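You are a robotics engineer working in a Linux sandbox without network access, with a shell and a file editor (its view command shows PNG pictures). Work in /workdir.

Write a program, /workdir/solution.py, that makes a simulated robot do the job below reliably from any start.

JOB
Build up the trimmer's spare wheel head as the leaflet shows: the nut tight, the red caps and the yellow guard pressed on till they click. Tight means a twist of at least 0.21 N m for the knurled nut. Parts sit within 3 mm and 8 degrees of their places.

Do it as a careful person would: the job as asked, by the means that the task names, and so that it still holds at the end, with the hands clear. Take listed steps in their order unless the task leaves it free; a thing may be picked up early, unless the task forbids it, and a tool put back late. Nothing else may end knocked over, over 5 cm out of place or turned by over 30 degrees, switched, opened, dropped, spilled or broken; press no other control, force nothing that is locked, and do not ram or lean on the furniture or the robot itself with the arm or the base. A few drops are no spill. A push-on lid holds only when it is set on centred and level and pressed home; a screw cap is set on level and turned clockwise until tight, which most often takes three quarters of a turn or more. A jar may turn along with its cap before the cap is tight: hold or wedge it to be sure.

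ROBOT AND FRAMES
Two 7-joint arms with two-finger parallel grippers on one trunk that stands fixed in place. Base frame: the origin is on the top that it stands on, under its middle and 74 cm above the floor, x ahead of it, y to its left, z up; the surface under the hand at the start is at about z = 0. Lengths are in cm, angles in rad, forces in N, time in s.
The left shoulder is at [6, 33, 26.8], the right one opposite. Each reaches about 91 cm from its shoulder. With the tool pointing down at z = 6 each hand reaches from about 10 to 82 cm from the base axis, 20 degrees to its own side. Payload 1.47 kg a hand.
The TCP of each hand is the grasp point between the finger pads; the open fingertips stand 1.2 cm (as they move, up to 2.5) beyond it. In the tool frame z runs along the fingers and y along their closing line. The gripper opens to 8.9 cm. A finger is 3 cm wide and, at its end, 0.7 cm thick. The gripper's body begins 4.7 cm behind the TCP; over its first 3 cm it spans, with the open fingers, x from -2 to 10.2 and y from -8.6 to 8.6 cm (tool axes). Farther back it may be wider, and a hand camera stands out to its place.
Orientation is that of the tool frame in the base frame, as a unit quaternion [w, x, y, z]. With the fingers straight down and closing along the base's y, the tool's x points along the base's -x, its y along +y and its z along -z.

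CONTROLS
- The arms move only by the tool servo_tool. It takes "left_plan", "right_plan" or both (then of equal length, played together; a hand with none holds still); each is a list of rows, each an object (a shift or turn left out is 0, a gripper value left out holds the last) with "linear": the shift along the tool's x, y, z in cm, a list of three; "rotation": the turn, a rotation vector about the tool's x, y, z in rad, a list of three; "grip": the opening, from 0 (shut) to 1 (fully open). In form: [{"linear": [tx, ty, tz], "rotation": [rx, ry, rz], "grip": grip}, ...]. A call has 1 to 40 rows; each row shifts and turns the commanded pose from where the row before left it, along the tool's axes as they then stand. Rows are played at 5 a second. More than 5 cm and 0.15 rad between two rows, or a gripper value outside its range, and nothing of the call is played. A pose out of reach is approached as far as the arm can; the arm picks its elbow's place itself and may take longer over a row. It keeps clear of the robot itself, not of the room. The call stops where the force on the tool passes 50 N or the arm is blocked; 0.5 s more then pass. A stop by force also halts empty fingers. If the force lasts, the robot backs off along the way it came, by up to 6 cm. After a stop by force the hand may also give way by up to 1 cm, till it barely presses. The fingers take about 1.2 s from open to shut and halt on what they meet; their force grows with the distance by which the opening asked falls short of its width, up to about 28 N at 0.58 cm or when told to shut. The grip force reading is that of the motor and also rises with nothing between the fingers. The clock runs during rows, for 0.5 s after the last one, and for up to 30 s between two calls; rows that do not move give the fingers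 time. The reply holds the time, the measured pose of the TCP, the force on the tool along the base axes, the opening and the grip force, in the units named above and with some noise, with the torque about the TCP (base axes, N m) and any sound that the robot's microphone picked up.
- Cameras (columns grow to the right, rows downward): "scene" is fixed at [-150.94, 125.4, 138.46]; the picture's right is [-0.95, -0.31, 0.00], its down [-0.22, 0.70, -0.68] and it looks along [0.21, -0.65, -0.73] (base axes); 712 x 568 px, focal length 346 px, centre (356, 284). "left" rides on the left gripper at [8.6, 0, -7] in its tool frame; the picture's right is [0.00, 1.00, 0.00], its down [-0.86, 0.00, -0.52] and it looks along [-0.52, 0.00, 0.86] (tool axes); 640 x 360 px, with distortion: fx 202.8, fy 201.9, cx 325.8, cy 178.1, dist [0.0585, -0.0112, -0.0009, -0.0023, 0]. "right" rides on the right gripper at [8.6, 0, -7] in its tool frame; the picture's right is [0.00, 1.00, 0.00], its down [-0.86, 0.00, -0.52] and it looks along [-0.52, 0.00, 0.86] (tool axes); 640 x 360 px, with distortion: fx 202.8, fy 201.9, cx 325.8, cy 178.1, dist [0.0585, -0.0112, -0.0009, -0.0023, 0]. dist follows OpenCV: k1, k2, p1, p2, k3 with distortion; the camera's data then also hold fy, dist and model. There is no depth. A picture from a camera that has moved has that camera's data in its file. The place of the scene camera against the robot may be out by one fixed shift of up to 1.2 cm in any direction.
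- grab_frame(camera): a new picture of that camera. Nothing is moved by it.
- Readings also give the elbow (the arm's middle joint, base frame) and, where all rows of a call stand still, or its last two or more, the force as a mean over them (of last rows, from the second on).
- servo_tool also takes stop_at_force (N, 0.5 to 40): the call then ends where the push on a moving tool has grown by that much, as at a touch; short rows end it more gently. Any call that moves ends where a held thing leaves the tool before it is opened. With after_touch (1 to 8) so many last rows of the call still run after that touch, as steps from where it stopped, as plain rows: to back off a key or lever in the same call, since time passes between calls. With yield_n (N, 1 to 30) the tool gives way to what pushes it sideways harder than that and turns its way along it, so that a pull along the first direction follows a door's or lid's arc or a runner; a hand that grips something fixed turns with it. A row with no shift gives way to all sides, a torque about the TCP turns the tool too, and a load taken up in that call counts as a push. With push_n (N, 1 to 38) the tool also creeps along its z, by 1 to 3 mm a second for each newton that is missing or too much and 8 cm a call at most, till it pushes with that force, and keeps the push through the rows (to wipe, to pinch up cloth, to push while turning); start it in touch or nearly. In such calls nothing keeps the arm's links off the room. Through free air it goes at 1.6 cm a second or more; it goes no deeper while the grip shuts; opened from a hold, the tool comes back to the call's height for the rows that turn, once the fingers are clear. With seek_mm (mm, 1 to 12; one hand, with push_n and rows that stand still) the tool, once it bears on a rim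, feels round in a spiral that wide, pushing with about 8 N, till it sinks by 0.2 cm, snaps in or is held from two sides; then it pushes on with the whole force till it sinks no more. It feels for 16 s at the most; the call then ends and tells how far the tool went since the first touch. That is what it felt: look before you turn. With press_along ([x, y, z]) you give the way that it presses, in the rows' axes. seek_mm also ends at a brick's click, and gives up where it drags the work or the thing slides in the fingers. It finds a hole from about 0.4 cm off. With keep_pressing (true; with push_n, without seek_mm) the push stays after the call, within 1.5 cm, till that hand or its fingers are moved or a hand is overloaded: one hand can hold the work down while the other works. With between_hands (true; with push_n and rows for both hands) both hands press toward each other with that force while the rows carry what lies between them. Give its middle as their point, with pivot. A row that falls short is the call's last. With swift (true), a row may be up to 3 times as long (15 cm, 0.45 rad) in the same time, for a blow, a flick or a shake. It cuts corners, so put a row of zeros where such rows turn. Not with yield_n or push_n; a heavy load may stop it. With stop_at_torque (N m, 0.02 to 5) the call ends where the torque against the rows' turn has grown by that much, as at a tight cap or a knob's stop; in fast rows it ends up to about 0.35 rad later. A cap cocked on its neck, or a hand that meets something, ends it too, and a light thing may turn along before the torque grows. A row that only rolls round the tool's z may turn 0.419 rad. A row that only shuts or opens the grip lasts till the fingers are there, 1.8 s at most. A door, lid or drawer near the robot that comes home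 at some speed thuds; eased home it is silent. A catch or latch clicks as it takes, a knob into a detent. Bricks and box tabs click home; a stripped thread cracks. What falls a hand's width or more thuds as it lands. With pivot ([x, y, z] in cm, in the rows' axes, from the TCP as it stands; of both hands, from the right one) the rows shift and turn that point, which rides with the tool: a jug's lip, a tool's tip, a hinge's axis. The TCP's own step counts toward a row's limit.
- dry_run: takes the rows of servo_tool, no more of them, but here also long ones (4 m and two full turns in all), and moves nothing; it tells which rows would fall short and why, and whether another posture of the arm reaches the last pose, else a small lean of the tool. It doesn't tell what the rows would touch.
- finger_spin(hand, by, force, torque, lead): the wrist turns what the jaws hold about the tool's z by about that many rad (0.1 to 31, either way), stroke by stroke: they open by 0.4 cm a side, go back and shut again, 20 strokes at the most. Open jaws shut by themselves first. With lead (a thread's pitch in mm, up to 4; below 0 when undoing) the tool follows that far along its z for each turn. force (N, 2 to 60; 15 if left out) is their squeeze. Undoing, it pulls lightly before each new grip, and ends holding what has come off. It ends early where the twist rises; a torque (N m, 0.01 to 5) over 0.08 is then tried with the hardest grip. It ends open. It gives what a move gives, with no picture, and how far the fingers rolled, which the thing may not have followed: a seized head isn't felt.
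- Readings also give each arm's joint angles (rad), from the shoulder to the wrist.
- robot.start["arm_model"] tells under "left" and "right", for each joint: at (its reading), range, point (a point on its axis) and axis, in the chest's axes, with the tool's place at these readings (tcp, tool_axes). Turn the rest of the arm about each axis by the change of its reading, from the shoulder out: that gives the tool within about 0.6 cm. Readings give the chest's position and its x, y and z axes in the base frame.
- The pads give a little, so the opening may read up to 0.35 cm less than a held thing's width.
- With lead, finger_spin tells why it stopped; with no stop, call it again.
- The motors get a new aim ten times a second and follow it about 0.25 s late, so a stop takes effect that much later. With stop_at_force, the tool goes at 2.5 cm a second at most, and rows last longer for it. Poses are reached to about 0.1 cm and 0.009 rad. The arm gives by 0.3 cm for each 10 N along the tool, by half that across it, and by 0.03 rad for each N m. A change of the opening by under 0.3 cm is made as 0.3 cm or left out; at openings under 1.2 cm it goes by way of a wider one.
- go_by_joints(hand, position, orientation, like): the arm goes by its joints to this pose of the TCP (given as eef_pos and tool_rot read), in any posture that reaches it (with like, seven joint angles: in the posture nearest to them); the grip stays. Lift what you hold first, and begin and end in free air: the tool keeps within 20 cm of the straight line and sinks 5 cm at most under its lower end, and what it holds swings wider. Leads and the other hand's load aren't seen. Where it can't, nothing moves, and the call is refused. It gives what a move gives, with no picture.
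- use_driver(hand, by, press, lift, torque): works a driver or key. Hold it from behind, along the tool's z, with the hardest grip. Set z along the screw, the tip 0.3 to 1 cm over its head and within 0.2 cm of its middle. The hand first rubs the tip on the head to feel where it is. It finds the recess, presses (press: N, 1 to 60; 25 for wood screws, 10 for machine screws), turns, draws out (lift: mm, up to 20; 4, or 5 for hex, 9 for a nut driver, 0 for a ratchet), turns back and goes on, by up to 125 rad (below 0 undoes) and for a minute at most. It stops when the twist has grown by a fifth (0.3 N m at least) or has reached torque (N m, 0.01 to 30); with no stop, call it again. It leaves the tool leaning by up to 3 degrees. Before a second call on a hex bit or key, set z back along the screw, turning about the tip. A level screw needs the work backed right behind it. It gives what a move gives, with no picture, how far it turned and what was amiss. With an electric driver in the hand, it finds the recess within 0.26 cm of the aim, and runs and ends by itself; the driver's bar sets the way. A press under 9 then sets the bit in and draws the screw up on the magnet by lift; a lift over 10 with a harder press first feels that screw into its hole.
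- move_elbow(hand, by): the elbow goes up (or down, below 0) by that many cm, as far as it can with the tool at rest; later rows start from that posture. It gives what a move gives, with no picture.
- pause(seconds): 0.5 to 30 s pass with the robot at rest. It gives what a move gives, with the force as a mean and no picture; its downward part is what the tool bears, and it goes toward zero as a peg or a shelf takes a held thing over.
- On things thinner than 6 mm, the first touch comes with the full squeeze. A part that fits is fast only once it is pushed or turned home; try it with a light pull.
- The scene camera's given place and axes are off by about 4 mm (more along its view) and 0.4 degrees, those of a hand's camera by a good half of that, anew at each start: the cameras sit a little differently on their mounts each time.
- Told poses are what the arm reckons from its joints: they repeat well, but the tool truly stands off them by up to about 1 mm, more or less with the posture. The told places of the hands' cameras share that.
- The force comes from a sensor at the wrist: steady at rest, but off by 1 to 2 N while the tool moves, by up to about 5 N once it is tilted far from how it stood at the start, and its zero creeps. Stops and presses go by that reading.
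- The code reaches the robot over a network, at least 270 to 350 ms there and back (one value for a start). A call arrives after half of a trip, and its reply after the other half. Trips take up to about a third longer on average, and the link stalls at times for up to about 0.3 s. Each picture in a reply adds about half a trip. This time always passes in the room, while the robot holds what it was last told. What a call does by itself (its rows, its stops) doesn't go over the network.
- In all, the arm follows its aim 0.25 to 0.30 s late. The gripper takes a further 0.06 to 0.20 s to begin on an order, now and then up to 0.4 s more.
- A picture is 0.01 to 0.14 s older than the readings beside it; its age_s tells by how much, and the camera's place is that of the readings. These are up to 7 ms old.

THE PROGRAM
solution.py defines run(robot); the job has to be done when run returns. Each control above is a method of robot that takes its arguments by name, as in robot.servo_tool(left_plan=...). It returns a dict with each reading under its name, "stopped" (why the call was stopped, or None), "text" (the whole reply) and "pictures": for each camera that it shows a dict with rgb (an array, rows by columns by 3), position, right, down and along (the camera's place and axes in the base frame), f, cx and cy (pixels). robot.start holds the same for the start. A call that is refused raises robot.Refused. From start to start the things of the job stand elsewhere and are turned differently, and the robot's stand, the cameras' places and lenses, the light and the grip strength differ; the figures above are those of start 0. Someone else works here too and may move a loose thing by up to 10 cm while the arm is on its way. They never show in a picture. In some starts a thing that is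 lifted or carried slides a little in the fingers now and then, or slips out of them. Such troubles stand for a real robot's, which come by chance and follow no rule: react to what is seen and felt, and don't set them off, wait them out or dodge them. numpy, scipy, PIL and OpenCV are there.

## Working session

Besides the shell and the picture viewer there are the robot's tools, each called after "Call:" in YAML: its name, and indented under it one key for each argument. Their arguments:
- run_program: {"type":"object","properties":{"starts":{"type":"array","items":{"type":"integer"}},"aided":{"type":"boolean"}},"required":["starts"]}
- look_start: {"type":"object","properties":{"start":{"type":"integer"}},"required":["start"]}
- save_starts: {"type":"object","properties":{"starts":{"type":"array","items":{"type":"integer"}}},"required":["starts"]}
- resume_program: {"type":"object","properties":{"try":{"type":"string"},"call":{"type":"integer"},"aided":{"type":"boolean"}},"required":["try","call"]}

Start 0 reads:
time: 0.0
left_eef_pos: [44.21, 24.22, 33.08]
left_tool_rot: [0.0, 0.0, 1.0, 0.0]
left_contact_force: [0.0, 0.0, 0.0]
left_moment: [0.0, 0.0, 0.0]
left_finger_gap: 8.87
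left_grasp_force: 0.1
left_joint angles: [1.154, -0.431, -0.747, 2.037, -0.291, 1.436, -2.648]
left_elbow: [5.7, 42.5, 55.0]
right_eef_pos: [44.2, -13.53, 26.74]
right_tool_rot: [-0.001, 0.0, 1.0, -0.001]
right_contact_force: [0.0, 0.0, 0.0]
right_moment: [0.0, 0.0, 0.0]
right_finger_gap: 8.87
right_grasp_force: 0.1
right_joint angles: [0.934, -0.175, -0.431, 2.096, -0.079, 1.208, -2.606]
right_elbow: [7.5, -34.6, 56.49]
chest position: [0.02, -0.01, 26.79]
chest axes: [[1.0, 0.0, 0.0], [0.0, 1.0, 0.0], [0.0, 0.0, 1.0]]
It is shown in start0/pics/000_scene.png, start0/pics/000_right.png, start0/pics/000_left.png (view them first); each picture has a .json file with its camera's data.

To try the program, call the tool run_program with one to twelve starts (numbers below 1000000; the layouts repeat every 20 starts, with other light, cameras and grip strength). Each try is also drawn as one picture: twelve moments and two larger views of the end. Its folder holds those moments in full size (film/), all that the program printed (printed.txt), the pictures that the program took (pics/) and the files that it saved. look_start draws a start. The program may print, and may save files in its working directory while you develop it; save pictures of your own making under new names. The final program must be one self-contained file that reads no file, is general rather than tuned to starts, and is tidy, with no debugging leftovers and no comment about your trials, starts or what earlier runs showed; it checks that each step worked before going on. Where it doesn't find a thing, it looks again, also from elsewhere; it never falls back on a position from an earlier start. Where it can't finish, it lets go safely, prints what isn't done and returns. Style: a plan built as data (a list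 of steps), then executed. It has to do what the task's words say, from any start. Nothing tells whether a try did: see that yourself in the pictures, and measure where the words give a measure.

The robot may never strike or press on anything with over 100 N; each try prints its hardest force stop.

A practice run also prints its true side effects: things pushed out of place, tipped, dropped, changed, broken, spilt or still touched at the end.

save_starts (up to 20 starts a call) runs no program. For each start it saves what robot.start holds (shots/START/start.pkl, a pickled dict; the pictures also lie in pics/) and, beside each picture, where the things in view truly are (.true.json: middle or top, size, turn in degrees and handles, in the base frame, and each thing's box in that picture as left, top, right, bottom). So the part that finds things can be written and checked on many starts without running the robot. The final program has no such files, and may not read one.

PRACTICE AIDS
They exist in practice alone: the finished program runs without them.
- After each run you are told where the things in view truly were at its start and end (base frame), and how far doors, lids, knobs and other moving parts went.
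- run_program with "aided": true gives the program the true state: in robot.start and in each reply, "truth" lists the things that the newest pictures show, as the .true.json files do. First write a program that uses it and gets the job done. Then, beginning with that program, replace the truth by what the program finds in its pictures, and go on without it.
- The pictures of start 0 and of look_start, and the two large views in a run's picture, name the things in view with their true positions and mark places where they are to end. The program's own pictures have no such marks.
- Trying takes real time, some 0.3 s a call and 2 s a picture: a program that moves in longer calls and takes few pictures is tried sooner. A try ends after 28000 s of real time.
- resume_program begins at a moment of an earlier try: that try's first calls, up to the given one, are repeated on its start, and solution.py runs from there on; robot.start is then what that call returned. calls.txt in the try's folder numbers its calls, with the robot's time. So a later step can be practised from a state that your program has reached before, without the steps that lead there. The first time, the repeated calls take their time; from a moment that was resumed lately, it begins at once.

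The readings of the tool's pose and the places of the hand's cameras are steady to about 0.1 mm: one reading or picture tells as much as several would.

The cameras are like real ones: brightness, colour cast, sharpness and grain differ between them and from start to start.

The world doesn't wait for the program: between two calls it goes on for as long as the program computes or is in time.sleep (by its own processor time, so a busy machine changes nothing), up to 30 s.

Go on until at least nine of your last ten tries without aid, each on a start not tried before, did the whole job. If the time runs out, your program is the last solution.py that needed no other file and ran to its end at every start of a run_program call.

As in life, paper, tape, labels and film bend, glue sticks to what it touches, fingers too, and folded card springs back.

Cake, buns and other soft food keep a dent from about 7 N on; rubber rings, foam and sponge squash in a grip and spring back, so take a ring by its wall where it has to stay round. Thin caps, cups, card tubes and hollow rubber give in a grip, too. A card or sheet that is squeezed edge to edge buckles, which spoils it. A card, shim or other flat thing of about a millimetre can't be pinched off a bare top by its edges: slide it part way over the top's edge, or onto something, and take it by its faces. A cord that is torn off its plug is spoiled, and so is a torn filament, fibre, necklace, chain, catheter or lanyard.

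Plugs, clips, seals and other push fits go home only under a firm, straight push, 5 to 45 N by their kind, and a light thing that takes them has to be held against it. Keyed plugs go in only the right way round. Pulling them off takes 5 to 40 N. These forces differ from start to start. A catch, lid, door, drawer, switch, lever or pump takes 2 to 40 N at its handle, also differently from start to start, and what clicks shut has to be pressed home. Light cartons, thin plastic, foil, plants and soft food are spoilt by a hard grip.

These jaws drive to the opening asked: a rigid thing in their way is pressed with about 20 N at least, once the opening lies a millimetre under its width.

```bash
cd /workdir; ls -laR . | head -50; cat start0/pics/*.json; nproc; free -g; python3 -V; pip list 2>/dev/null
```

```text
.:
total 16
drwxr-xr-x  4 agent agent 4096 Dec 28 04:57 .
drwxr-xr-x 22 root  root  4096 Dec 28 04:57 ..
drwxr-xr-x  2 agent agent 4096 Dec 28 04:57 pics
drwxr-xr-x  3 agent agent 4096 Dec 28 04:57 start0

./pics:
total 8
drwxr-xr-x 2 agent agent 4096 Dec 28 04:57 .
drwxr-xr-x 4 agent agent 4096 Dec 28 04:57 ..

./start0:
total 12
drwxr-xr-x 3 agent agent 4096 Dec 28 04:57 .
drwxr-xr-x 4 agent agent 4096 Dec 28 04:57 ..
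drwxr-xr-x 2 agent agent 4096 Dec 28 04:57 pics

./start0/pics:
total 1216
drwxr-xr-x 2 agent agent   4096 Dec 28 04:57 .
drwxr-xr-x 3 agent agent   4096 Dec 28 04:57 ..
-rw-r--r-- 1 agent agent    273 Jan  1  1970 000_left.json
-rw-r--r-- 1 agent agent 308153 Jan  1  1970 000_left.png
-rw-r--r-- 1 agent agent    275 Jan  1  1970 000_right.json
-rw-r--r-- 1 agent agent 312538 Jan  1  1970 000_right.png
-rw-r--r-- 1 agent agent    198 Jan  1  1970 000_scene.json
-rw-r--r-- 1 agent agent 595243 Jan  1  1970 000_scene.png
{"position": [35.73, 24.15, 40.1], "right": [0.0005, 1.0, -0.0005], "down": [0.8557, -0.0001, 0.5174], "along": [0.5174, -0.0007, -0.8557], "f": 202.8, "cx": 325.8, "cy": 178.1, "fy": 201.9, "dist": [0.0585, -0.0112, -0.0009, -0.0023, 0], "model": "radial", "age_s": 0.052}{"position": [35.66, -13.44, 33.85], "right": [-0.0002, 1.0, -0.0023], "down": [0.8563, 0.0014, 0.5165], "along": [0.5165, -0.0019, -0.8563], "f": 202.8, "cx": 325.8, "cy": 178.1, "fy": 201.9, "dist": [0.0585, -0.0112, -0.0009, -0.0023, 0], "model": "radial", "age_s": 0.047}{"position": [-150.94, 125.4, 138.46], "right": [-0.9523, -0.3052, 0.0], "down": [-0.2231, 0.696, -0.6825], "along": [0.2083, -0.6499, -0.7309], "f": 345.8, "cx": 356.0, "cy": 284.0, "age_s": 0.042}2
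               total        used        free      shared  buff/cache   available
Mem:               3           0           3           0           0           3
Swap:              0           0           0
Python 3.13.15
```

View /workdir/start0/pics/000_scene.png

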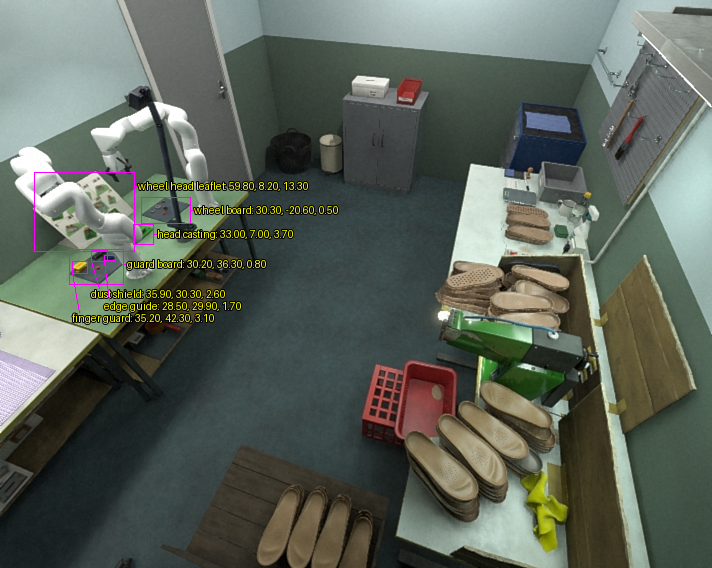

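View /workdir/start0/pics/000_right.png

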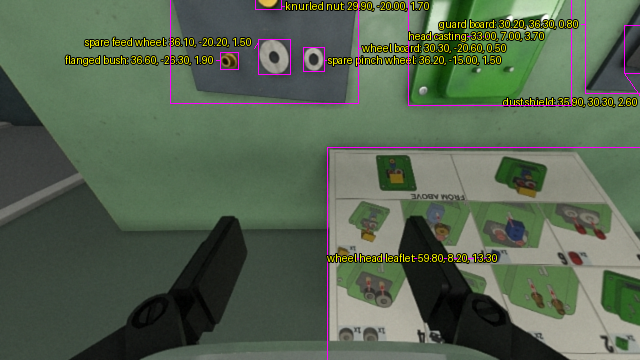

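View /workdir/start0/pics/000_left.png

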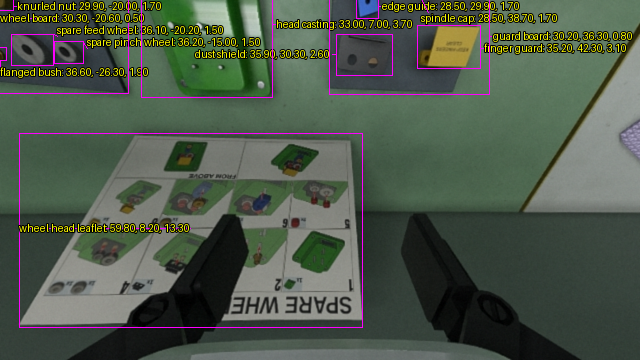

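Call:
save_starts:
  starts: [0,1,2,3,4,5,6,7,8,9,10,11,12,13,14,15,16,17,18,19]

```text
shots/0: start.pkl, pics/000_scene.true.json, pics/000_right.true.json, pics/000_left.true.json
shots/1: start.pkl, pics/000_scene.true.json, pics/000_right.true.json, pics/000_left.true.json
shots/2: start.pkl, pics/000_scene.true.json, pics/000_right.true.json, pics/000_left.true.json
shots/3: start.pkl, pics/000_scene.true.json, pics/000_right.true.json, pics/000_left.true.json
shots/4: start.pkl, pics/000_scene.true.json, pics/000_right.true.json, pics/000_left.true.json
shots/5: start.pkl, pics/000_scene.true.json, pics/000_right.true.json, pics/000_left.true.json
shots/6: start.pkl, pics/000_scene.true.json, pics/000_right.true.json, pics/000_left.true.json
shots/7: start.pkl, pics/000_scene.true.json, pics/000_right.true.json, pics/000_left.true.json
shots/8: start.pkl, pics/000_scene.true.json, pics/000_right.true.json, pics/000_left.true.json
shots/9: start.pkl, pics/000_scene.true.json, pics/000_right.true.json, pics/000_left.true.json
shots/10: start.pkl, pics/000_scene.true.json, pics/000_right.true.json, pics/000_left.true.json
shots/11: start.pkl, pics/000_scene.true.json, pics/000_right.true.json, pics/000_left.true.json
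shots/12: start.pkl, pics/000_scene.true.json, pics/000_right.true.json, pics/000_left.true.json
shots/13: start.pkl, pics/000_scene.true.json, pics/000_right.true.json, pics/000_left.true.json
shots/14: start.pkl, pics/000_scene.true.json, pics/000_right.true.json, pics/000_left.true.json
shots/15: start.pkl, pics/000_scene.true.json, pics/000_right.true.json, pics/000_left.true.json
shots/16: start.pkl, pics/000_scene.true.json, pics/000_right.true.json, pics/000_left.true.json
shots/17: start.pkl, pics/000_scene.true.json, pics/000_right.true.json, pics/000_left.true.json
shots/18: start.pkl, pics/000_scene.true.json, pics/000_right.true.json, pics/000_left.true.json
shots/19: start.pkl, pics/000_scene.true.json, pics/000_right.true.json, pics/000_left.true.json
```

```bash
cd /workdir; python3 -c "
import numpy, scipy, PIL, cv2
print(numpy.__version__, scipy.__version__, PIL.__version__, cv2.__version__)"; python3 -c "import matplotlib" ; ls -R . | head -40
```

```text
2.3.5 1.16.1 12.3.0 4.12.0
.:
pics
shots
start0

./pics:

./shots:
0
1
10
11
12
13
14
15
16
17
18
19
2
3
4
5
6
7
8
9

./shots/0:
pics
start.pkl

./shots/0/pics:
000_left.json
000_left.png
000_left.true.json
000_right.json
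000_right.png
000_right.true.jsonTraceback (most recent call last):
  File "<string>", line 1, in <module>
    import matplotlib
ModuleNotFoundError: No module named 'matplotlib'
```

```bash
cd /workdir; for c in scene left right; do cat shots/0/pics/000_$c.true.json; echo; echo; done; python3 -c "
import pickle
d=pickle.load(open('shots/0/start.pkl','rb'))
for k,v in d.items():
    if k=='pictures':
        for c,p in v.items(): print(c,{a:(b if a!='rgb' else b.shape) for a,b in p.items()})
    else: print(k,':',v)
"
```

```text
{"time_s": 0.0, "things": [{"name": "flanged bush", "centre": [36.6, -26.3, 1.9], "size": [1.9, 1.9, 2.0], "yaw": -84.0, "tilt": 0, "foot_top_z": [0.9, 2.9]}, {"name": "dust shield", "centre": [35.9, 30.3, 2.6], "size": [8.0, 4.5, 2.0], "yaw": 82.0, "tilt": 0, "foot_top_z": [1.6, 3.6], "box": [91, 250, 107, 261]}, {"name": "spare feed wheel", "centre": [36.1, -20.2, 1.5], "size": [3.9, 3.9, 1.2], "yaw": -166.0, "tilt": 0, "foot_top_z": [0.9, 2.1]}, {"name": "spare pinch wheel", "centre": [36.2, -15.0, 1.5], "size": [2.7, 2.7, 1.2], "yaw": -94.0, "tilt": 0, "foot_top_z": [0.9, 2.1]}, {"name": "edge guide", "centre": [28.5, 29.9, 1.7], "size": [2.6, 5.1, 1.6], "yaw": 104.0, "tilt": 0, "foot_top_z": [0.9, 2.5], "box": [104, 255, 115, 260]}, {"name": "spindle cap", "centre": [28.5, 38.7, 1.7], "size": [1.7, 1.7, 1.6], "yaw": 148.0, "tilt": 0, "foot_top_z": [0.9, 2.5]}, {"name": "knurled nut", "centre": [29.9, -20.0, 1.7], "size": [2.8, 2.8, 1.6], "yaw": -94.0, "tilt": 0, "foot_top_z": [0.9, 2.5]}, {"name": "finger guard", "centre": [35.2, 42.3, 3.1], "size": [5.6, 4.6, 4.3], "yaw": -92.0, "tilt": 0, "foot_top_z": [0.9, 5.2], "box": [72, 261, 87, 273]}, {"name": "wheel board", "centre": [30.3, -20.6, 0.5], "size": [22.0, 22.0, 0.9], "yaw": -94.0, "tilt":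 0, "foot_top_z": [0.0, 0.9], "box": [141, 197, 190, 223]}, {"name": "wheel head leaflet", "centre": [59.8, 8.2, 13.3], "size": [42.0, 19.3, 26.5], "yaw": -91.0, "tilt": 0, "foot_top_z": [0.0, 26.5], "box": [34, 172, 134, 251]}, {"name": "head casting", "centre": [33.0, 7.0, 3.7], "size": [15.6, 18.4, 7.4], "yaw": -90.0, "tilt": 0, "foot_top_z": [0.0, 7.4], "box": [133, 224, 153, 244]}, {"name": "guard board", "centre": [30.2, 36.3, 0.8], "size": [22.0, 22.0, 1.6], "yaw": -92.0, "tilt": 0, "foot_top_z": [0.0, 1.6], "box": [69, 249, 123, 284]}]}

{"time_s": 0.0, "things": [{"name": "flanged bush", "centre": [36.6, -26.3, 1.9], "size": [1.9, 1.9, 2.0], "yaw": -84.0, "tilt": 0, "foot_top_z": [0.9, 2.9], "box": [-19, 47, 6, 60]}, {"name": "dust shield", "centre": [35.9, 30.3, 2.6], "size": [8.0, 4.5, 2.0], "yaw": 82.0, "tilt": 0, "foot_top_z": [1.6, 3.6], "box": [336, 34, 392, 75]}, {"name": "spare feed wheel", "centre": [36.1, -20.2, 1.5], "size": [3.9, 3.9, 1.2], "yaw": -166.0, "tilt": 0, "foot_top_z": [0.9, 2.1], "box": [11, 34, 53, 65]}, {"name": "spare pinch wheel", "centre": [36.2, -15.0, 1.5], "size": [2.7, 2.7, 1.2], "yaw": -94.0, "tilt": 0, "foot_top_z": [0.9, 2.1], "box": [54, 41, 83, 63]}, {"name": "edge guide", "centre": [28.5, 29.9, 1.7], "size": [2.6, 5.1, 1.6], "yaw": 104.0, "tilt": 0, "foot_top_z": [0.9, 2.5], "box": [356, -6, 378, 18]}, {"name": "spindle cap", "centre": [28.5, 38.7, 1.7], "size": [1.7, 1.7, 1.6], "yaw": 148.0, "tilt": 0, "foot_top_z": [0.9, 2.5], "box": [421, -7, 436, -1]}, {"name": "knurled nut", "centre": [29.9, -20.0, 1.7], "size": [2.8, 2.8, 1.6], "yaw": -94.0, "tilt": 0, "foot_top_z": [0.9, 2.5], "box": [-19, -14, 13, 10]}, {"name": "finger guard", "centre": [35.2, 42.3, 3.1], "size": [5.6, 4.6, 4.3], "yaw": -92.0, "tilt": 0, "foot_top_z":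 [0.9, 5.2], "box": [417, 25, 480, 68]}, {"name": "wheel board", "centre": [30.3, -20.6, 0.5], "size": [22.0, 22.0, 0.9], "yaw": -94.0, "tilt": 0, "foot_top_z": [0.0, 0.9], "box": [-19, -14, 128, 93]}, {"name": "wheel head leaflet", "centre": [59.8, 8.2, 13.3], "size": [42.0, 19.3, 26.5], "yaw": -91.0, "tilt": 0, "foot_top_z": [0.0, 26.5], "box": [19, 133, 362, 327]}, {"name": "head casting", "centre": [33.0, 7.0, 3.7], "size": [15.6, 18.4, 7.4], "yaw": -90.0, "tilt": 0, "foot_top_z": [0.0, 7.4], "box": [141, -11, 272, 97]}, {"name": "guard board", "centre": [30.2, 36.3, 0.8], "size": [22.0, 22.0, 1.6], "yaw": -92.0, "tilt": 0, "foot_top_z": [0.0, 1.6], "box": [329, -9, 489, 94]}]}

{"time_s": 0.0, "things": [{"name": "flanged bush", "centre": [36.6, -26.3, 1.9], "size": [1.9, 1.9, 2.0], "yaw": -84.0, "tilt": 0, "foot_top_z": [0.9, 2.9], "box": [220, 52, 238, 69]}, {"name": "dust shield", "centre": [35.9, 30.3, 2.6], "size": [8.0, 4.5, 2.0], "yaw": 82.0, "tilt": 0, "foot_top_z": [1.6, 3.6], "box": [624, 25, 664, 73]}, {"name": "spare feed wheel", "centre": [36.1, -20.2, 1.5], "size": [3.9, 3.9, 1.2], "yaw": -166.0, "tilt": 0, "foot_top_z": [0.9, 2.1], "box": [258, 39, 290, 74]}, {"name": "spare pinch wheel", "centre": [36.2, -15.0, 1.5], "size": [2.7, 2.7, 1.2], "yaw": -94.0, "tilt": 0, "foot_top_z": [0.9, 2.1], "box": [303, 47, 324, 71]}, {"name": "edge guide", "centre": [28.5, 29.9, 1.7], "size": [2.6, 5.1, 1.6], "yaw": 104.0, "tilt": 0, "foot_top_z": [0.9, 2.5]}, {"name": "spindle cap", "centre": [28.5, 38.7, 1.7], "size": [1.7, 1.7, 1.6], "yaw": 148.0, "tilt": 0, "foot_top_z": [0.9, 2.5]}, {"name": "knurled nut", "centre": [29.9, -20.0, 1.7], "size": [2.8, 2.8, 1.6], "yaw": -94.0, "tilt": 0, "foot_top_z": [0.9, 2.5], "box": [255, -7, 281, 9]}, {"name": "finger guard",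 "centre": [35.2, 42.3, 3.1], "size": [5.6, 4.6, 4.3], "yaw": -92.0, "tilt": 0, "foot_top_z": [0.9, 5.2]}, {"name": "wheel board", "centre": [30.3, -20.6, 0.5], "size": [22.0, 22.0, 0.9], "yaw": -94.0, "tilt": 0, "foot_top_z": [0.0, 0.9], "box": [170, -10, 358, 103]}, {"name": "wheel head leaflet", "centre": [59.8, 8.2, 13.3], "size": [42.0, 19.3, 26.5], "yaw": -91.0, "tilt": 0, "foot_top_z": [0.0, 26.5], "box": [327, 147, 664, 366]}, {"name": "head casting", "centre": [33.0, 7.0, 3.7], "size": [15.6, 18.4, 7.4], "yaw": -90.0, "tilt": 0, "foot_top_z": [0.0, 7.4], "box": [408, -11, 571, 105]}, {"name": "guard board", "centre": [30.2, 36.3, 0.8], "size": [22.0, 22.0, 1.6], "yaw": -92.0, "tilt": 0, "foot_top_z": [0.0, 1.6], "box": [585, -12, 664, 93]}]}

stopped : None
text : time: 0.0
left_eef_pos: [44.21, 24.22, 33.08]
left_tool_rot: [0.0, 0.0, 1.0, 0.0]
left_contact_force: [0.0, 0.0, 0.0]
left_moment: [0.0, 0.0, 0.0]
left_finger_gap: 8.87
left_grasp_force: 0.1
left_joint angles: [1.154, -0.431, -0.747, 2.037, -0.291, 1.436, -2.648]
left_elbow: [5.7, 42.5, 55.0]
right_eef_pos: [44.2, -13.53, 26.74]
right_tool_rot: [-0.001, 0.0, 1.0, -0.001]
right_contact_force: [0.0, 0.0, 0.0]
right_moment: [0.0, 0.0, 0.0]
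right_finger_gap: 8.87
right_grasp_force: 0.1
right_joint angles: [0.934, -0.175, -0.431, 2.096, -0.079, 1.208, -2.606]
right_elbow: [7.5, -34.6, 56.49]
chest position: [0.02, -0.01, 26.79]
chest axes: [[1.0, 0.0, 0.0], [0.0, 1.0, 0.0], [0.0, 0.0, 1.0]]
time : 0.0
left_eef_pos : [44.21, 24.22, 33.08]
left_tool_rot : [0.0, 0.0, 1.0, 0.0]
left_contact_force : [0.0, 0.0, 0.0]
left_moment : [0.0, 0.0, 0.0]
left_finger_gap : 8.87
left_grasp_force : 0.1
left_joint angles : [1.154, -0.431, -0.747, 2.037, -0.291, 1.436, -2.648]
left_elbow : [5.7, 42.5, 55.0]
right_eef_pos : [44.2, -13.53, 26.74]
right_tool_rot : [-0.001, 0.0, 1.0, -0.001]
right_contact_force : [0.0, 0.0, 0.0]
right_moment : [0.0, 0.0, 0.0]
right_finger_gap : 8.87
right_grasp_force : 0.1
right_joint angles : [0.934, -0.175, -0.431, 2.096, -0.079, 1.208, -2.606]
right_elbow : [7.5, -34.6, 56.49]
chest position : [0.02, -0.01, 26.79]
chest axes : [[1.0, 0.0, 0.0], [0.0, 1.0, 0.0], [0.0, 0.0, 1.0]]
scene {'position': array([-150.94,  125.4 ,  138.46]), 'right': array([-0.9523, -0.3052,  0.    ]), 'down': array([-0.2231,  0.696 , -0.6825]), 'along': array([ 0.2083, -0.6499, -0.7309]), 'f': 345.8, 'cx': 356.0, 'cy': 284.0, 'age_s': 0.042, 'rgb': (568, 712, 3)}
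right {'position': array([ 35.66, -13.44,  33.85]), 'right': array([-2.0e-04,  1.0e+00, -2.3e-03]), 'down': array([0.8563, 0.0014, 0.5165]), 'along': array([ 0.5165, -0.0019, -0.8563]), 'f': 202.8, 'cx': 325.8, 'cy': 178.1, 'fy': 201.9, 'dist': array([ 0.0585, -0.0112, -0.0009, -0.0023,  0.    ]), 'model': 'radial', 'age_s': 0.047, 'rgb': (360, 640, 3)}
left {'position': array([35.73, 24.15, 40.1 ]), 'right': array([ 5.e-04,  1.e+00, -5.e-04]), 'down': array([ 8.557e-01, -1.000e-04,  5.174e-01]), 'along': array([ 5.174e-01, -7.000e-04, -8.557e-01]), 'f': 202.8, 'cx': 325.8, 'cy': 178.1, 'fy': 201.9, 'dist': array([ 0.0585, -0.0112, -0.0009, -0.0023,  0.    ]), 'model': 'radial', 'age_s': 0.052, 'rgb': (360, 640, 3)}
arm_model : {'left': {'at': [1.15419, -0.43197, -0.74752, 2.0375, -0.29112, 1.43606, -2.64697], 'range': [[-3.05433, 3.05433], [-2.02458, 2.05949], [-3.05433, 3.05433], [-0.05236, 3.15905], [-3.05433, 3.05433], [-1.65806, 3.10669], [-3.05433, 3.05433]], 'point': [[6.0, 33.0, 0.0], [6.0, 33.0, 0.0], [1.04, 44.22, 26.61], [5.72, 42.46, 28.22], [37.52, 27.83, 30.98], [37.52, 27.83, 30.98], [44.21, 24.22, 21.27]], 'axis': [[0.0, 0.0, -1.0], [0.9145, 0.4047, 0.0], [0.1694, -0.3828, -0.9082], [0.4209, 0.8613, -0.2846], [-0.8721, 0.4705, 0.1345], [0.4748, 0.8801, -0.0001], [0.0002, 0.0, 1.0]], 'slides': [False, False, False, False, False, False, False], 'tcp': [44.2, 24.22, 6.29], 'tool_axes': [[-1.0, 0.0002, 0.0002], [0.0002, 1.0, 0.0], [-0.0002, 0.0, -1.0]]}, 'right': {'at': [0.93445, -0.17383, -0.43162, 2.09597, -0.07819, 1.20724, -2.60578], 'range': [[-3.05433, 3.05433], [-2.02458, 2.05949], [-3.05433, 3.05433], [-0.05236, 3.15905], [-3.05433, 3.05433], [-1.65806, 3.10669], [-3.05433, 3.05433]], 'point': [[6.0, -33.0, 0.0], [6.0, -33.0, 0.0], [2.99, -37.08, 28.86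], [7.54, -34.6, 29.69], [37.72, -17.36, 24.65], [37.72, -17.36, 24.65], [44.23, -13.5, 14.93]], 'axis': [[0.0, 0.0, 1.0], [-0.8043, 0.5943, 0.0], [-0.1028, -0.1391, 0.9849], [-0.4857, 0.8712, 0.0724], [0.8027, 0.4772, -0.3578], [-0.5112, 0.8594, -0.0006], [-0.0017, -0.0017, -1.0]], 'slides': [False, False, False, False, False, False, False], 'tcp': [44.21, -13.52, -0.05], 'tool_axes': [[-1.0, -0.0007, 0.0017], [-0.0007, 1.0, -0.0017], [-0.0017, -0.0017, -1.0]]}}
```

```bash
cd /workdir; python3 -c "
import json,pickle
for s in range(20):
    seen={}
    for c in ['scene','left','right']:
        for t in json.load(open(f'shots/{s}/pics/000_{c}.true.json'))['things']:
            seen[(t['name'],tuple(t['centre']))]=t
    d=pickle.load(open(f'shots/{s}/start.pkl','rb'))
    print('== ',s,d['left_eef_pos'],d['right_eef_pos'],d['chest position'], d['pictures']['left']['f'],d['pictures']['right']['f'],d['pictures']['scene']['position'])
    for k in sorted(seen): t=seen[k]; print('   ',t['name'],t['centre'],t['size'],t['yaw'],t['tilt'])
"
```

```text
==  0 [44.21, 24.22, 33.08] [44.2, -13.53, 26.74] [0.02, -0.01, 26.79] 202.8 202.8 [-150.94  125.4   138.46]
    dust shield [35.9, 30.3, 2.6] [8.0, 4.5, 2.0] 82.0 0
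    edge guide [28.5, 29.9, 1.7] [2.6, 5.1, 1.6] 104.0 0
    finger guard [35.2, 42.3, 3.1] [5.6, 4.6, 4.3] -92.0 0
    flanged bush [36.6, -26.3, 1.9] [1.9, 1.9, 2.0] -84.0 0
    guard board [30.2, 36.3, 0.8] [22.0, 22.0, 1.6] -92.0 0
    head casting [33.0, 7.0, 3.7] [15.6, 18.4, 7.4] -90.0 0
    knurled nut [29.9, -20.0, 1.7] [2.8, 2.8, 1.6] -94.0 0
    spare feed wheel [36.1, -20.2, 1.5] [3.9, 3.9, 1.2] -166.0 0
    spare pinch wheel [36.2, -15.0, 1.5] [2.7, 2.7, 1.2] -94.0 0
    spindle cap [28.5, 38.7, 1.7] [1.7, 1.7, 1.6] 148.0 0
    wheel board [30.3, -20.6, 0.5] [22.0, 22.0, 0.9] -94.0 0
    wheel head leaflet [59.8, 8.2, 13.3] [42.0, 19.3, 26.5] -91.0 0
==  1 [38.9, 4.63, 29.87] [35.91, -29.15, 35.39] [-0.0, -0.01, 26.78] 202.8 202.8 [-63.93 137.65 130.5 ]
    dust shield [25.8, 18.7, 1.9] [8.0, 4.5, 2.0] -86.0 0
    edge guide [30.1, 31.9, 1.7] [2.6, 5.1, 1.6] 89.0 0
    finger guard [36.5, 29.7, 3.1] [5.6, 4.6, 4.3] 95.0 0
    flanged bush [24.6, 30.7, 1.9] [1.9, 1.9, 2.0] 156.0 0
    flanged bush [35.3, -38.2, 1.9] [1.9, 1.9, 2.0] -92.0 0
    guard board [32.0, 25.5, 0.8] [22.0, 22.0, 1.6] -90.0 0
    head casting [33.0, -3.0, 3.7] [15.6, 18.4, 7.4] -90.0 0
    knurled nut [26.1, -31.8, 1.7] [2.8, 2.8, 1.6] 72.0 0
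    spare feed wheel [34.6, -32.7, 1.5] [3.9, 3.9, 1.2] -112.0 0
    spare pinch wheel [29.4, -26.5, 1.5] [2.7, 2.7, 1.2] -82.0 0
    spindle cap [27.5, -37.2, 1.7] [1.7, 1.7, 1.6] -172.0 0
    spindle cap [32.8, 22.1, 1.7] [1.7, 1.7, 1.6] 10.0 0
    wheel board [29.6, -31.4, 0.5] [22.0, 22.0, 0.9] -92.0 0
    wheel head leaflet [56.9, 1.7, 13.3] [42.0, 19.3, 26.5] -95.0 0
==  2 [38.91, 25.16, 31.45] [38.11, -9.05, 29.64] [0.01, 0.01, 26.79] 202.8 202.8 [ -60.36 -195.85   66.26]
    dust shield [28.4, 38.5, 2.3] [8.0, 4.5, 2.0] -178.0 6
    edge guide [20.8, 37.3, 1.7] [2.6, 5.1, 1.6] 31.0 0
    finger guard [31.7, 46.7, 3.1] [5.6, 4.6, 4.3] -90.0 0
    flanged bush [26.3, -11.0, 1.9] [1.9, 1.9, 2.0] -173.0 0
    flanged bush [40.2, 29.6, 1.0] [1.9, 1.9, 2.0] -80.0 0
    guard board [27.0, 40.5, 0.8] [22.0, 22.0, 1.6] -90.0 0
    head casting [28.0, 12.0, 3.7] [15.6, 18.4, 7.4] -90.0 0
    knurled nut [30.4, -14.9, 1.7] [2.8, 2.8, 1.6] -158.0 0
    spare feed wheel [20.7, -23.2, 1.5] [3.9, 3.9, 1.2] 122.0 0
    spare pinch wheel [31.8, -10.1, 1.5] [2.7, 2.7, 1.2] -85.0 0
    spindle cap [24.5, 45.5, 1.7] [1.7, 1.7, 1.6] -126.0 0
    spindle cap [27.7, -23.0, 1.7] [1.7, 1.7, 1.6] 99.0 0
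    wheel board [26.9, -16.6, 0.5] [22.0, 22.0, 0.9] -85.0 0
    wheel head leaflet [53.0, 7.2, 13.3] [42.0, 19.3, 26.5] -89.0 0
==  3 [37.85, 10.05, 35.64] [38.63, -25.53, 31.16] [0.0, 0.0, 26.79] 202.8 202.8 [ -50.97 -171.73   51.99]
    dust shield [33.0, 26.9, 2.6] [8.0, 4.5, 2.0] -88.0 0
    edge guide [21.3, 29.5, 1.7] [2.6, 5.1, 1.6] -88.0 0
    finger guard [29.2, 37.1, 3.1] [5.6, 4.6, 4.3] -177.0 0
    guard board [27.1, 31.2, 0.8] [22.0, 22.0, 1.6] -88.0 0
    head casting [28.0, 2.0, 3.7] [15.6, 18.4, 7.4] -90.0 0
    knurled nut [25.3, -22.5, 1.7] [2.8, 2.8, 1.6] 168.0 0
    spare feed wheel [20.3, -23.7, 1.5] [3.9, 3.9, 1.2] -4.0 0
    spare pinch wheel [32.9, -21.8, 1.5] [2.7, 2.7, 1.2] 8.0 0
    spindle cap [23.8, 34.7, 1.7] [1.7, 1.7, 1.6] -112.0 0
    spindle cap [24.3, -30.3, 1.7] [1.7, 1.7, 1.6] -10.0 0
    wheel board [27.0, -26.5, 0.5] [22.0, 22.0, 0.9] -90.0 0
    wheel head leaflet [53.5, -1.3, 13.3] [42.0, 19.3, 26.5] -90.0 0
==  4 [36.71, 13.54, 35.23] [36.26, -14.83, 31.45] [-0.01, 0.01, 26.81] 202.8 202.8 [-27.4  167.62  86.24]
    dust shield [39.2, 28.8, 2.6] [8.0, 4.5, 2.0] 29.0 0
    edge guide [25.3, 30.5, 1.7] [2.6, 5.1, 1.6] -178.0 0
    finger guard [33.3, 40.7, 3.1] [5.6, 4.6, 4.3] 116.0 0
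    flanged bush [34.6, -17.2, 1.9] [1.9, 1.9, 2.0] -135.0 0
    flanged bush [44.3, 17.9, 1.0] [1.9, 1.9, 2.0] 20.0 0
    guard board [32.0, 35.5, 0.8] [22.0, 22.0, 1.6] -90.0 0
    head casting [33.0, 7.0, 3.7] [15.6, 18.4, 7.4] -90.0 0
    knurled nut [25.4, -20.7, 1.7] [2.8, 2.8, 1.6] 156.0 0
    spare feed wheel [31.4, -27.2, 1.5] [3.9, 3.9, 1.2] 57.0 0
    spare pinch wheel [30.0, -14.5, 1.5] [2.7, 2.7, 1.2] -92.0 0
    spindle cap [31.3, 32.4, 1.7] [1.7, 1.7, 1.6] 48.0 0
    spindle cap [37.5, -26.6, 1.7] [1.7, 1.7, 1.6] 162.0 0
    wheel board [30.8, -20.3, 0.5] [22.0, 22.0, 0.9] -93.0 0
    wheel head leaflet [59.2, 11.0, 13.3] [42.0, 19.3, 26.5] -90.0 0
==  5 [46.27, -0.3, 35.15] [30.2, -44.6, 26.07] [-0.01, -0.0, 26.78] 202.8 202.8 [-100.17 -208.08   95.53]
    dust shield [38.1, 16.6, 2.6] [8.0, 4.5, 2.0] 174.0 0
    edge guide [28.4, 18.3, 1.7] [2.6, 5.1, 1.6] 130.0 0
    finger guard [35.5, 28.3, 3.1] [5.6, 4.6, 4.3] 149.0 0
    flanged bush [32.0, -40.6, 1.9] [1.9, 1.9, 2.0] -150.0 0
    guard board [32.0, 20.5, 0.8] [22.0, 22.0, 1.6] -90.0 0
    head casting [33.0, -8.0, 3.7] [15.6, 18.4, 7.4] -90.0 0
    knurled nut [26.1, -32.2, 1.7] [2.8, 2.8, 1.6] 47.0 0
    spare feed wheel [26.5, -41.1, 1.5] [3.9, 3.9, 1.2] -96.0 0
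    spare pinch wheel [37.0, -37.4, 1.5] [2.7, 2.7, 1.2] -105.0 0
    spindle cap [26.3, -36.8, 1.7] [1.7, 1.7, 1.6] -179.0 0
    wheel board [31.6, -35.6, 0.5] [22.0, 22.0, 0.9] -96.0 0
    wheel head leaflet [58.3, -1.4, 13.3] [42.0, 19.3, 26.5] -89.0 0
==  6 [42.08, 19.22, 27.3] [42.53, -18.23, 28.18] [0.0, 0.01, 26.8] 202.8 202.8 [-111.75  175.26   77.89]
    dust shield [37.6, 31.2, 2.6] [8.0, 4.5, 2.0] -95.0 0
    edge guide [26.1, 34.5, 1.7] [2.6, 5.1, 1.6] 129.0 0
    finger guard [34.5, 41.0, 3.1] [5.6, 4.6, 4.3] 24.0 0
    flanged bush [34.7, -18.0, 1.9] [1.9, 1.9, 2.0] 31.0 0
    guard board [32.2, 36.1, 0.8] [22.0, 22.0, 1.6] -95.0 0
    head casting [33.0, 7.0, 3.7] [15.6, 18.4, 7.4] -90.0 0
    spare feed wheel [28.1, -14.8, 1.5] [3.9, 3.9, 1.2] -165.0 0
    spare pinch wheel [30.6, -25.8, 1.5] [2.7, 2.7, 1.2] 102.0 0
    spindle cap [27.3, 40.3, 1.7] [1.7, 1.7, 1.6] 110.0 0
    wheel board [29.0, -21.0, 0.5] [22.0, 22.0, 0.9] -88.0 0
    wheel head leaflet [57.9, 8.2, 13.3] [42.0, 19.3, 26.5] -87.0 0
==  7 [34.98, 17.59, 33.51] [35.69, -16.12, 33.21] [0.0, 0.01, 26.79] 202.8 202.8 [-8.97  1.34 77.85]
    dust shield [37.7, 31.0, 2.6] [8.0, 4.5, 2.0] -90.0 0
    edge guide [25.9, 41.5, 1.7] [2.6, 5.1, 1.6] 0.0 0
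    finger guard [36.7, 41.7, 3.1] [5.6, 4.6, 4.3] -90.0 0
    flanged bush [17.3, 25.0, 1.0] [1.9, 1.9, 2.0] -137.0 0
    flanged bush [33.6, -18.9, 1.9] [1.9, 1.9, 2.0] -109.0 0
    guard board [32.0, 35.5, 0.8] [22.0, 22.0, 1.6] -90.0 0
    head casting [33.0, 7.0, 3.7] [15.6, 18.4, 7.4] -90.0 0
    knurled nut [37.9, -26.2, 1.7] [2.8, 2.8, 1.6] -3.0 0
    spare feed wheel [29.8, -26.3, 1.5] [3.9, 3.9, 1.2] 163.0 0
    spare pinch wheel [28.5, -20.6, 1.5] [2.7, 2.7, 1.2] -55.0 0
    spindle cap [31.7, 33.5, 1.7] [1.7, 1.7, 1.6] -120.0 0
    spindle cap [38.5, -19.8, 1.7] [1.7, 1.7, 1.6] 107.0 0
    wheel board [33.5, -24.5, 0.5] [22.0, 22.0, 0.9] -105.0 0
    wheel head leaflet [59.6, 8.1, 13.3] [42.0, 19.3, 26.5] -89.0 0
==  8 [42.15, 19.15, 30.22] [36.38, -14.4, 36.1] [0.0, -0.0, 26.8] 202.8 202.8 [-8.63  0.53 78.06]
    dust shield [37.3, 29.3, 2.6] [8.0, 4.5, 2.0] -103.0 0
    edge guide [25.4, 33.1, 1.7] [2.6, 5.1, 1.6] -15.0 0
    finger guard [33.0, 39.0, 3.1] [5.6, 4.6, 4.3] -109.0 0
    flanged bush [30.2, 24.4, 1.9] [1.9, 1.9, 2.0] 12.0 0
    flanged bush [36.4, -26.7, 1.9] [1.9, 1.9, 2.0] -11.0 0
    guard board [32.7, 35.0, 0.8] [22.0, 22.0, 1.6] -103.0 0
    head casting [33.0, 7.0, 3.7] [15.6, 18.4, 7.4] -90.0 0
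    knurled nut [28.3, -16.6, 1.7] [2.8, 2.8, 1.6] -90.0 0
    spare feed wheel [38.8, -20.9, 1.5] [3.9, 3.9, 1.2] 20.0 0
    spare pinch wheel [31.0, -27.3, 1.5] [2.7, 2.7, 1.2] 180.0 0
    spindle cap [27.7, 42.3, 1.7] [1.7, 1.7, 1.6] -103.0 0
    spindle cap [33.3, -15.8, 1.7] [1.7, 1.7, 1.6] -64.0 0
    wheel board [33.5, -20.8, 0.5] [22.0, 22.0, 0.9] -84.0 0
    wheel head leaflet [59.6, 2.1, 13.3] [42.0, 19.3, 26.5] -90.0 0
==  9 [45.66, 7.6, 27.94] [27.97, -66.41, 31.02] [0.01, -0.01, 26.8] 202.8 202.8 [-177.47   86.38  141.27]
    dust shield [29.5, 31.6, 1.9] [8.0, 4.5, 2.0] -135.0 0
    edge guide [26.3, 19.1, 1.7] [2.6, 5.1, 1.6] -115.0 0
    finger guard [37.9, 30.0, 3.1] [5.6, 4.6, 4.3] -94.0 0
    flanged bush [38.6, -31.3, 1.9] [1.9, 1.9, 2.0] -169.0 0
    guard board [32.8, 24.1, 0.8] [22.0, 22.0, 1.6] -94.0 0
    head casting [33.0, -3.0, 3.7] [15.6, 18.4, 7.4] -90.0 0
    knurled nut [38.4, -35.9, 1.7] [2.8, 2.8, 1.6] -87.0 0
    spare feed wheel [32.1, -38.3, 1.5] [3.9, 3.9, 1.2] 45.0 0
    spare pinch wheel [26.9, -25.6, 1.5] [2.7, 2.7, 1.2] 118.0 0
    spindle cap [32.8, 24.1, 1.7] [1.7, 1.7, 1.6] -62.0 0
    spindle cap [34.1, -26.5, 1.7] [1.7, 1.7, 1.6] 34.0 0
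    wheel head leaflet [57.7, -7.4, 13.3] [42.0, 19.3, 26.5] -87.0 0
==  10 [48.58, 9.34, 28.02] [35.92, -29.19, 32.19] [-0.01, -0.0, 26.8] 202.8 202.8 [-72.28 178.59  63.84]
    dust shield [32.9, 28.0, 2.6] [8.0, 4.5, 2.0] -86.0 0
    edge guide [22.3, 28.0, 1.7] [2.6, 5.1, 1.6] -123.0 0
    finger guard [31.7, 36.7, 3.1] [5.6, 4.6, 4.3] -90.0 0
    flanged bush [29.9, -33.2, 1.9] [1.9, 1.9, 2.0] -101.0 0
    guard board [27.0, 30.5, 0.8] [22.0, 22.0, 1.6] -90.0 0
    head casting [28.0, 2.0, 3.7] [15.6, 18.4, 7.4] -90.0 0
    knurled nut [26.1, -29.9, 1.7] [2.8, 2.8, 1.6] -139.0 0
    spare feed wheel [20.5, -24.9, 1.5] [3.9, 3.9, 1.2] -153.0 0
    spare pinch wheel [27.5, -24.6, 1.5] [2.7, 2.7, 1.2] 165.0 0
    spindle cap [20.7, -31.4, 1.7] [1.7, 1.7, 1.6] -49.0 0
    wheel board [25.3, -25.6, 0.5] [22.0, 22.0, 0.9] -101.0 0
    wheel head leaflet [53.0, 1.4, 13.3] [42.0, 19.3, 26.5] -86.0 0
==  11 [38.43, 7.58, 34.94] [37.28, -27.38, 35.75] [-0.01, -0.01, 26.8] 202.8 202.8 [ -93.44 -131.96  138.61]
    dust shield [31.5, 26.8, 2.6] [8.0, 4.5, 2.0] -93.0 0
    edge guide [24.4, 33.4, 1.7] [2.6, 5.1, 1.6] 18.0 0
    finger guard [30.6, 37.3, 3.1] [5.6, 4.6, 4.3] 85.0 0
    flanged bush [28.4, -28.3, 1.9] [1.9, 1.9, 2.0] 90.0 0
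    flanged bush [34.2, 14.1, 1.0] [1.9, 1.9, 2.0] 26.0 0
    guard board [26.0, 31.7, 0.8] [22.0, 22.0, 1.6] -93.0 0
    head casting [28.0, 2.0, 3.7] [15.6, 18.4, 7.4] -90.0 0
    knurled nut [21.2, -26.3, 1.7] [2.8, 2.8, 1.6] 162.0 0
    spare feed wheel [22.5, -32.5, 1.5] [3.9, 3.9, 1.2] -90.0 0
    spare pinch wheel [33.3, -25.8, 1.5] [2.7, 2.7, 1.2] -178.0 0
    wheel board [27.0, -26.5, 0.5] [22.0, 22.0, 0.9] -90.0 0
    wheel head leaflet [53.0, 4.2, 13.3] [42.0, 19.3, 26.5] -84.0 0
==  12 [44.46, 12.77, 28.05] [42.52, -24.31, 26.08] [0.01, 0.0, 26.8] 202.8 202.8 [-128.16  126.    142.8 ]
    dust shield [37.7, 23.6, 2.6] [8.0, 4.5, 2.0] -95.0 0
    edge guide [26.4, 27.6, 1.7] [2.6, 5.1, 1.6] -95.0 0
    finger guard [32.8, 33.6, 3.1] [5.6, 4.6, 4.3] 54.0 0
    flanged bush [36.5, -25.0, 1.9] [1.9, 1.9, 2.0] -13.0 0
    guard board [32.3, 28.6, 0.8] [22.0, 22.0, 1.6] -95.0 0
    head casting [33.0, 2.0, 3.7] [15.6, 18.4, 7.4] -90.0 0
    spare feed wheel [29.6, -32.5, 1.5] [3.9, 3.9, 1.2] 157.0 0
    spare pinch wheel [31.4, -22.7, 1.5] [2.7, 2.7, 1.2] 75.0 0
    spindle cap [31.3, -26.9, 1.7] [1.7, 1.7, 1.6] 50.0 0
    spindle cap [32.2, 24.5, 1.7] [1.7, 1.7, 1.6] -44.0 0
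    wheel board [31.1, -25.7, 0.5] [22.0, 22.0, 0.9] -101.0 0
    wheel head leaflet [58.0, 1.8, 13.3] [42.0, 19.3, 26.5] -93.0 0
==  13 [45.8, 6.77, 23.18] [43.52, -30.68, 25.28] [-0.01, 0.0, 26.81] 202.8 202.8 [-200.9  -174.2    82.47]
    dust shield [32.7, 21.0, 2.6] [8.0, 4.5, 2.0] -90.0 0
    finger guard [28.7, 31.1, 3.1] [5.6, 4.6, 4.3] 123.0 0
    flanged bush [30.3, -37.1, 1.9] [1.9, 1.9, 2.0] -64.0 0
    flanged bush [33.4, 9.8, 1.0] [1.9, 1.9, 2.0] 147.0 0
    guard board [27.0, 25.5, 0.8] [22.0, 22.0, 1.6] -90.0 0
    head casting [28.0, -3.0, 3.7] [15.6, 18.4, 7.4] -90.0 0
    knurled nut [32.4, -30.9, 1.7] [2.8, 2.8, 1.6] -86.0 0
    spare feed wheel [22.0, -37.1, 1.5] [3.9, 3.9, 1.2] 49.0 0
    spare pinch wheel [31.0, -25.6, 1.5] [2.7, 2.7, 1.2] -72.0 0
    wheel board [27.6, -33.0, 0.5] [22.0, 22.0, 0.9] -72.0 0
    wheel head leaflet [52.7, -8.4, 13.3] [42.0, 19.3, 26.5] -90.0 0
==  14 [38.51, 6.94, 29.88] [38.49, -25.73, 28.58] [-0.01, 0.01, 26.79] 202.8 202.8 [ -77.28 -177.3    64.11]
    dust shield [34.5, 21.3, 2.4] [8.0, 4.5, 2.0] 5.0 13
    edge guide [25.3, 20.3, 1.7] [2.6, 5.1, 1.6] -85.0 0
    finger guard [35.8, 27.8, 3.1] [5.6, 4.6, 4.3] 88.0 0
    flanged bush [38.6, -36.7, 1.9] [1.9, 1.9, 2.0] -85.0 0
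    guard board [31.0, 22.3, 0.8] [22.0, 22.0, 1.6] -85.0 0
    head casting [33.0, -3.0, 3.7] [15.6, 18.4, 7.4] -90.0 0
    knurled nut [26.4, -25.4, 1.7] [2.8, 2.8, 1.6] 171.0 0
    spare feed wheel [31.0, -37.7, 1.5] [3.9, 3.9, 1.2] -32.0 0
    spare pinch wheel [36.2, -25.6, 1.5] [2.7, 2.7, 1.2] -159.0 0
    spindle cap [27.3, -32.4, 1.7] [1.7, 1.7, 1.6] 49.0 0
    spindle cap [28.1, 25.9, 1.7] [1.7, 1.7, 1.6] 20.0 0
    wheel board [32.1, -30.7, 0.5] [22.0, 22.0, 0.9] -85.0 0
    wheel head leaflet [58.3, -4.4, 13.3] [42.0, 19.3, 26.5] -89.0 0
==  15 [46.07, 4.18, 25.33] [32.13, -22.36, 36.17] [-0.0, -0.01, 26.81] 202.8 202.8 [-104.95  126.82  144.27]
    dust shield [37.8, 24.2, 2.4] [8.0, 4.5, 2.0] 13.0 13
    edge guide [29.4, 24.4, 1.7] [2.6, 5.1, 1.6] 67.0 0
    finger guard [37.2, 31.5, 3.1] [5.6, 4.6, 4.3] -83.0 0
    flanged bush [26.0, -28.8, 1.9] [1.9, 1.9, 2.0] -45.0 0
    flanged bush [45.9, 9.5, 1.0] [1.9, 1.9, 2.0] 13.0 0
    guard board [33.3, 24.7, 0.8] [22.0, 22.0, 1.6] -83.0 0
    head casting [33.0, -3.0, 3.7] [15.6, 18.4, 7.4] -90.0 0
    knurled nut [31.7, -26.6, 1.7] [2.8, 2.8, 1.6] 11.0 0
    spare feed wheel [33.6, -37.1, 1.5] [3.9, 3.9, 1.2] -174.0 0
    spare pinch wheel [38.8, -28.3, 1.5] [2.7, 2.7, 1.2] -117.0 0
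    spindle cap [31.2, 31.4, 1.7] [1.7, 1.7, 1.6] 65.0 0
    spindle cap [35.9, -31.9, 1.7] [1.7, 1.7, 1.6] 24.0 0
    wheel board [31.2, -31.2, 0.5] [22.0, 22.0, 0.9] -117.0 0
    wheel head leaflet [58.3, -4.8, 13.3] [42.0, 19.3, 26.5] -90.0 0
==  16 [37.5, 11.16, 34.06] [40.49, -22.44, 31.44] [0.0, -0.01, 26.8] 202.8 202.8 [-9.95  0.49 76.98]
    dust shield [32.1, 23.6, 2.6] [8.0, 4.5, 2.0] -93.0 0
    edge guide [20.7, 27.2, 1.7] [2.6, 5.1, 1.6] -93.0 0
    finger guard [31.6, 34.3, 3.1] [5.6, 4.6, 4.3] -93.0 0
    flanged bush [29.8, -26.2, 1.9] [1.9, 1.9, 2.0] 125.0 0
    flanged bush [31.5, 14.3, 0.8] [1.9, 1.9, 2.0] 12.0 101
    guard board [26.6, 28.4, 0.8] [22.0, 22.0, 1.6] -93.0 0
    head casting [28.0, 2.0, 3.7] [15.6, 18.4, 7.4] -90.0 0
    knurled nut [28.0, -21.0, 1.7] [2.8, 2.8, 1.6] -179.0 0
    spare feed wheel [26.6, -32.9, 1.5] [3.9, 3.9, 1.2] -83.0 0
    spare pinch wheel [33.1, -20.9, 1.5] [2.7, 2.7, 1.2] 92.0 0
    spindle cap [23.1, -20.3, 1.7] [1.7, 1.7, 1.6] -83.0 0
    spindle cap [25.5, 30.9, 1.7] [1.7, 1.7, 1.6] -139.0 0
    wheel board [30.4, -26.4, 0.5] [22.0, 22.0, 0.9] -83.0 0
    wheel head leaflet [54.2, -2.4, 13.3] [42.0, 19.3, 26.5] -89.0 0
==  17 [42.73, 17.71, 26.36] [41.32, -20.86, 28.07] [0.01, 0.01, 26.82] 202.8 202.8 [ -75.23 -203.48   60.32]
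    dust shield [37.7, 31.0, 2.6] [8.0, 4.5, 2.0] -90.0 0
    edge guide [26.1, 34.1, 1.7] [2.6, 5.1, 1.6] -90.0 0
    finger guard [33.1, 39.9, 3.1] [5.6, 4.6, 4.3] -89.0 0
    flanged bush [38.5, -20.9, 1.9] [1.9, 1.9, 2.0] 78.0 0
    guard board [32.0, 35.6, 0.8] [22.0, 22.0, 1.6] -90.0 0
    head casting [33.0, 7.0, 3.7] [15.6, 18.4, 7.4] -90.0 0
    knurled nut [32.3, -26.1, 1.7] [2.8, 2.8, 1.6] -14.0 0
    spare feed wheel [38.5, -27.6, 1.5] [3.9, 3.9, 1.2] 179.0 0
    spare pinch wheel [25.8, -19.6, 1.5] [2.7, 2.7, 1.2] 45.0 0
    spindle cap [32.2, 31.4, 1.7] [1.7, 1.7, 1.6] -153.0 0
    wheel board [32.0, -21.5, 0.5] [22.0, 22.0, 0.9] -90.0 0
    wheel head leaflet [58.4, 3.5, 13.3] [42.0, 19.3, 26.5] -93.0 0
==  18 [42.46, 18.47, 30.96] [41.05, -21.52, 26.08] [-0.01, 0.0, 26.8] 202.8 202.8 [-9.13  0.17 77.61]
    dust shield [33.0, 24.4, 2.6] [8.0, 4.5, 2.0] -87.0 0
    edge guide [25.3, 28.4, 1.7] [2.6, 5.1, 1.6] -148.0 0
    finger guard [31.4, 35.1, 3.1] [5.6, 4.6, 4.3] -87.0 0
    flanged bush [22.9, -33.1, 1.9] [1.9, 1.9, 2.0] -96.0 0
    flanged bush [40.8, 34.3, 0.8] [1.9, 1.9, 2.0] 58.0 101
    guard board [27.0, 28.7, 0.8] [22.0, 22.0, 1.6] -87.0 0
    head casting [28.0, 2.0, 3.7] [15.6, 18.4, 7.4] -90.0 0
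    knurled nut [33.6, -26.3, 1.7] [2.8, 2.8, 1.6] 84.0 0
    spare feed wheel [20.3, -25.9, 1.5] [3.9, 3.9, 1.2] 173.0 0
    spare pinch wheel [32.5, -20.5, 1.5] [2.7, 2.7, 1.2] -90.0 0
    spindle cap [20.3, 34.4, 1.7] [1.7, 1.7, 1.6] -87.0 0
    spindle cap [26.2, -27.3, 1.7] [1.7, 1.7, 1.6] 154.0 0
    wheel board [27.0, -26.5, 0.5] [22.0, 22.0, 0.9] -90.0 0
    wheel head leaflet [53.4, 4.4, 13.3] [42.0, 19.3, 26.5] -87.0 0
==  19 [34.85, 17.85, 34.1] [36.62, -13.87, 34.38] [-0.01, -0.01, 26.8] 202.8 202.8 [-191.57  135.96  153.16]
    dust shield [37.9, 30.4, 2.6] [8.0, 4.5, 2.0] 125.0 0
    edge guide [25.2, 34.4, 1.7] [2.6, 5.1, 1.6] 35.0 0
    finger guard [33.8, 42.0, 3.1] [5.6, 4.6, 4.3] -117.0 0
    flanged bush [19.5, 15.2, 1.0] [1.9, 1.9, 2.0] -87.0 0
    flanged bush [25.2, -26.5, 1.9] [1.9, 1.9, 2.0] -83.0 0
    guard board [32.0, 35.9, 0.8] [22.0, 22.0, 1.6] -100.0 0
    head casting [33.0, 7.0, 3.7] [15.6, 18.4, 7.4] -90.0 0
    knurled nut [37.3, -19.2, 1.7] [2.8, 2.8, 1.6] 8.0 0
    spare feed wheel [37.7, -25.4, 1.5] [3.9, 3.9, 1.2] 10.0 0
    spare pinch wheel [32.5, -19.0, 1.5] [2.7, 2.7, 1.2] -78.0 0
    spindle cap [25.8, -16.1, 1.7] [1.7, 1.7, 1.6] -99.0 0
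    spindle cap [30.8, 33.6, 1.7] [1.7, 1.7, 1.6] -77.0 0
    wheel board [31.2, -24.0, 0.5] [22.0, 22.0, 0.9] -99.0 0
    wheel head leaflet [57.4, 10.6, 13.3] [42.0, 19.3, 26.5] -91.0 0
```

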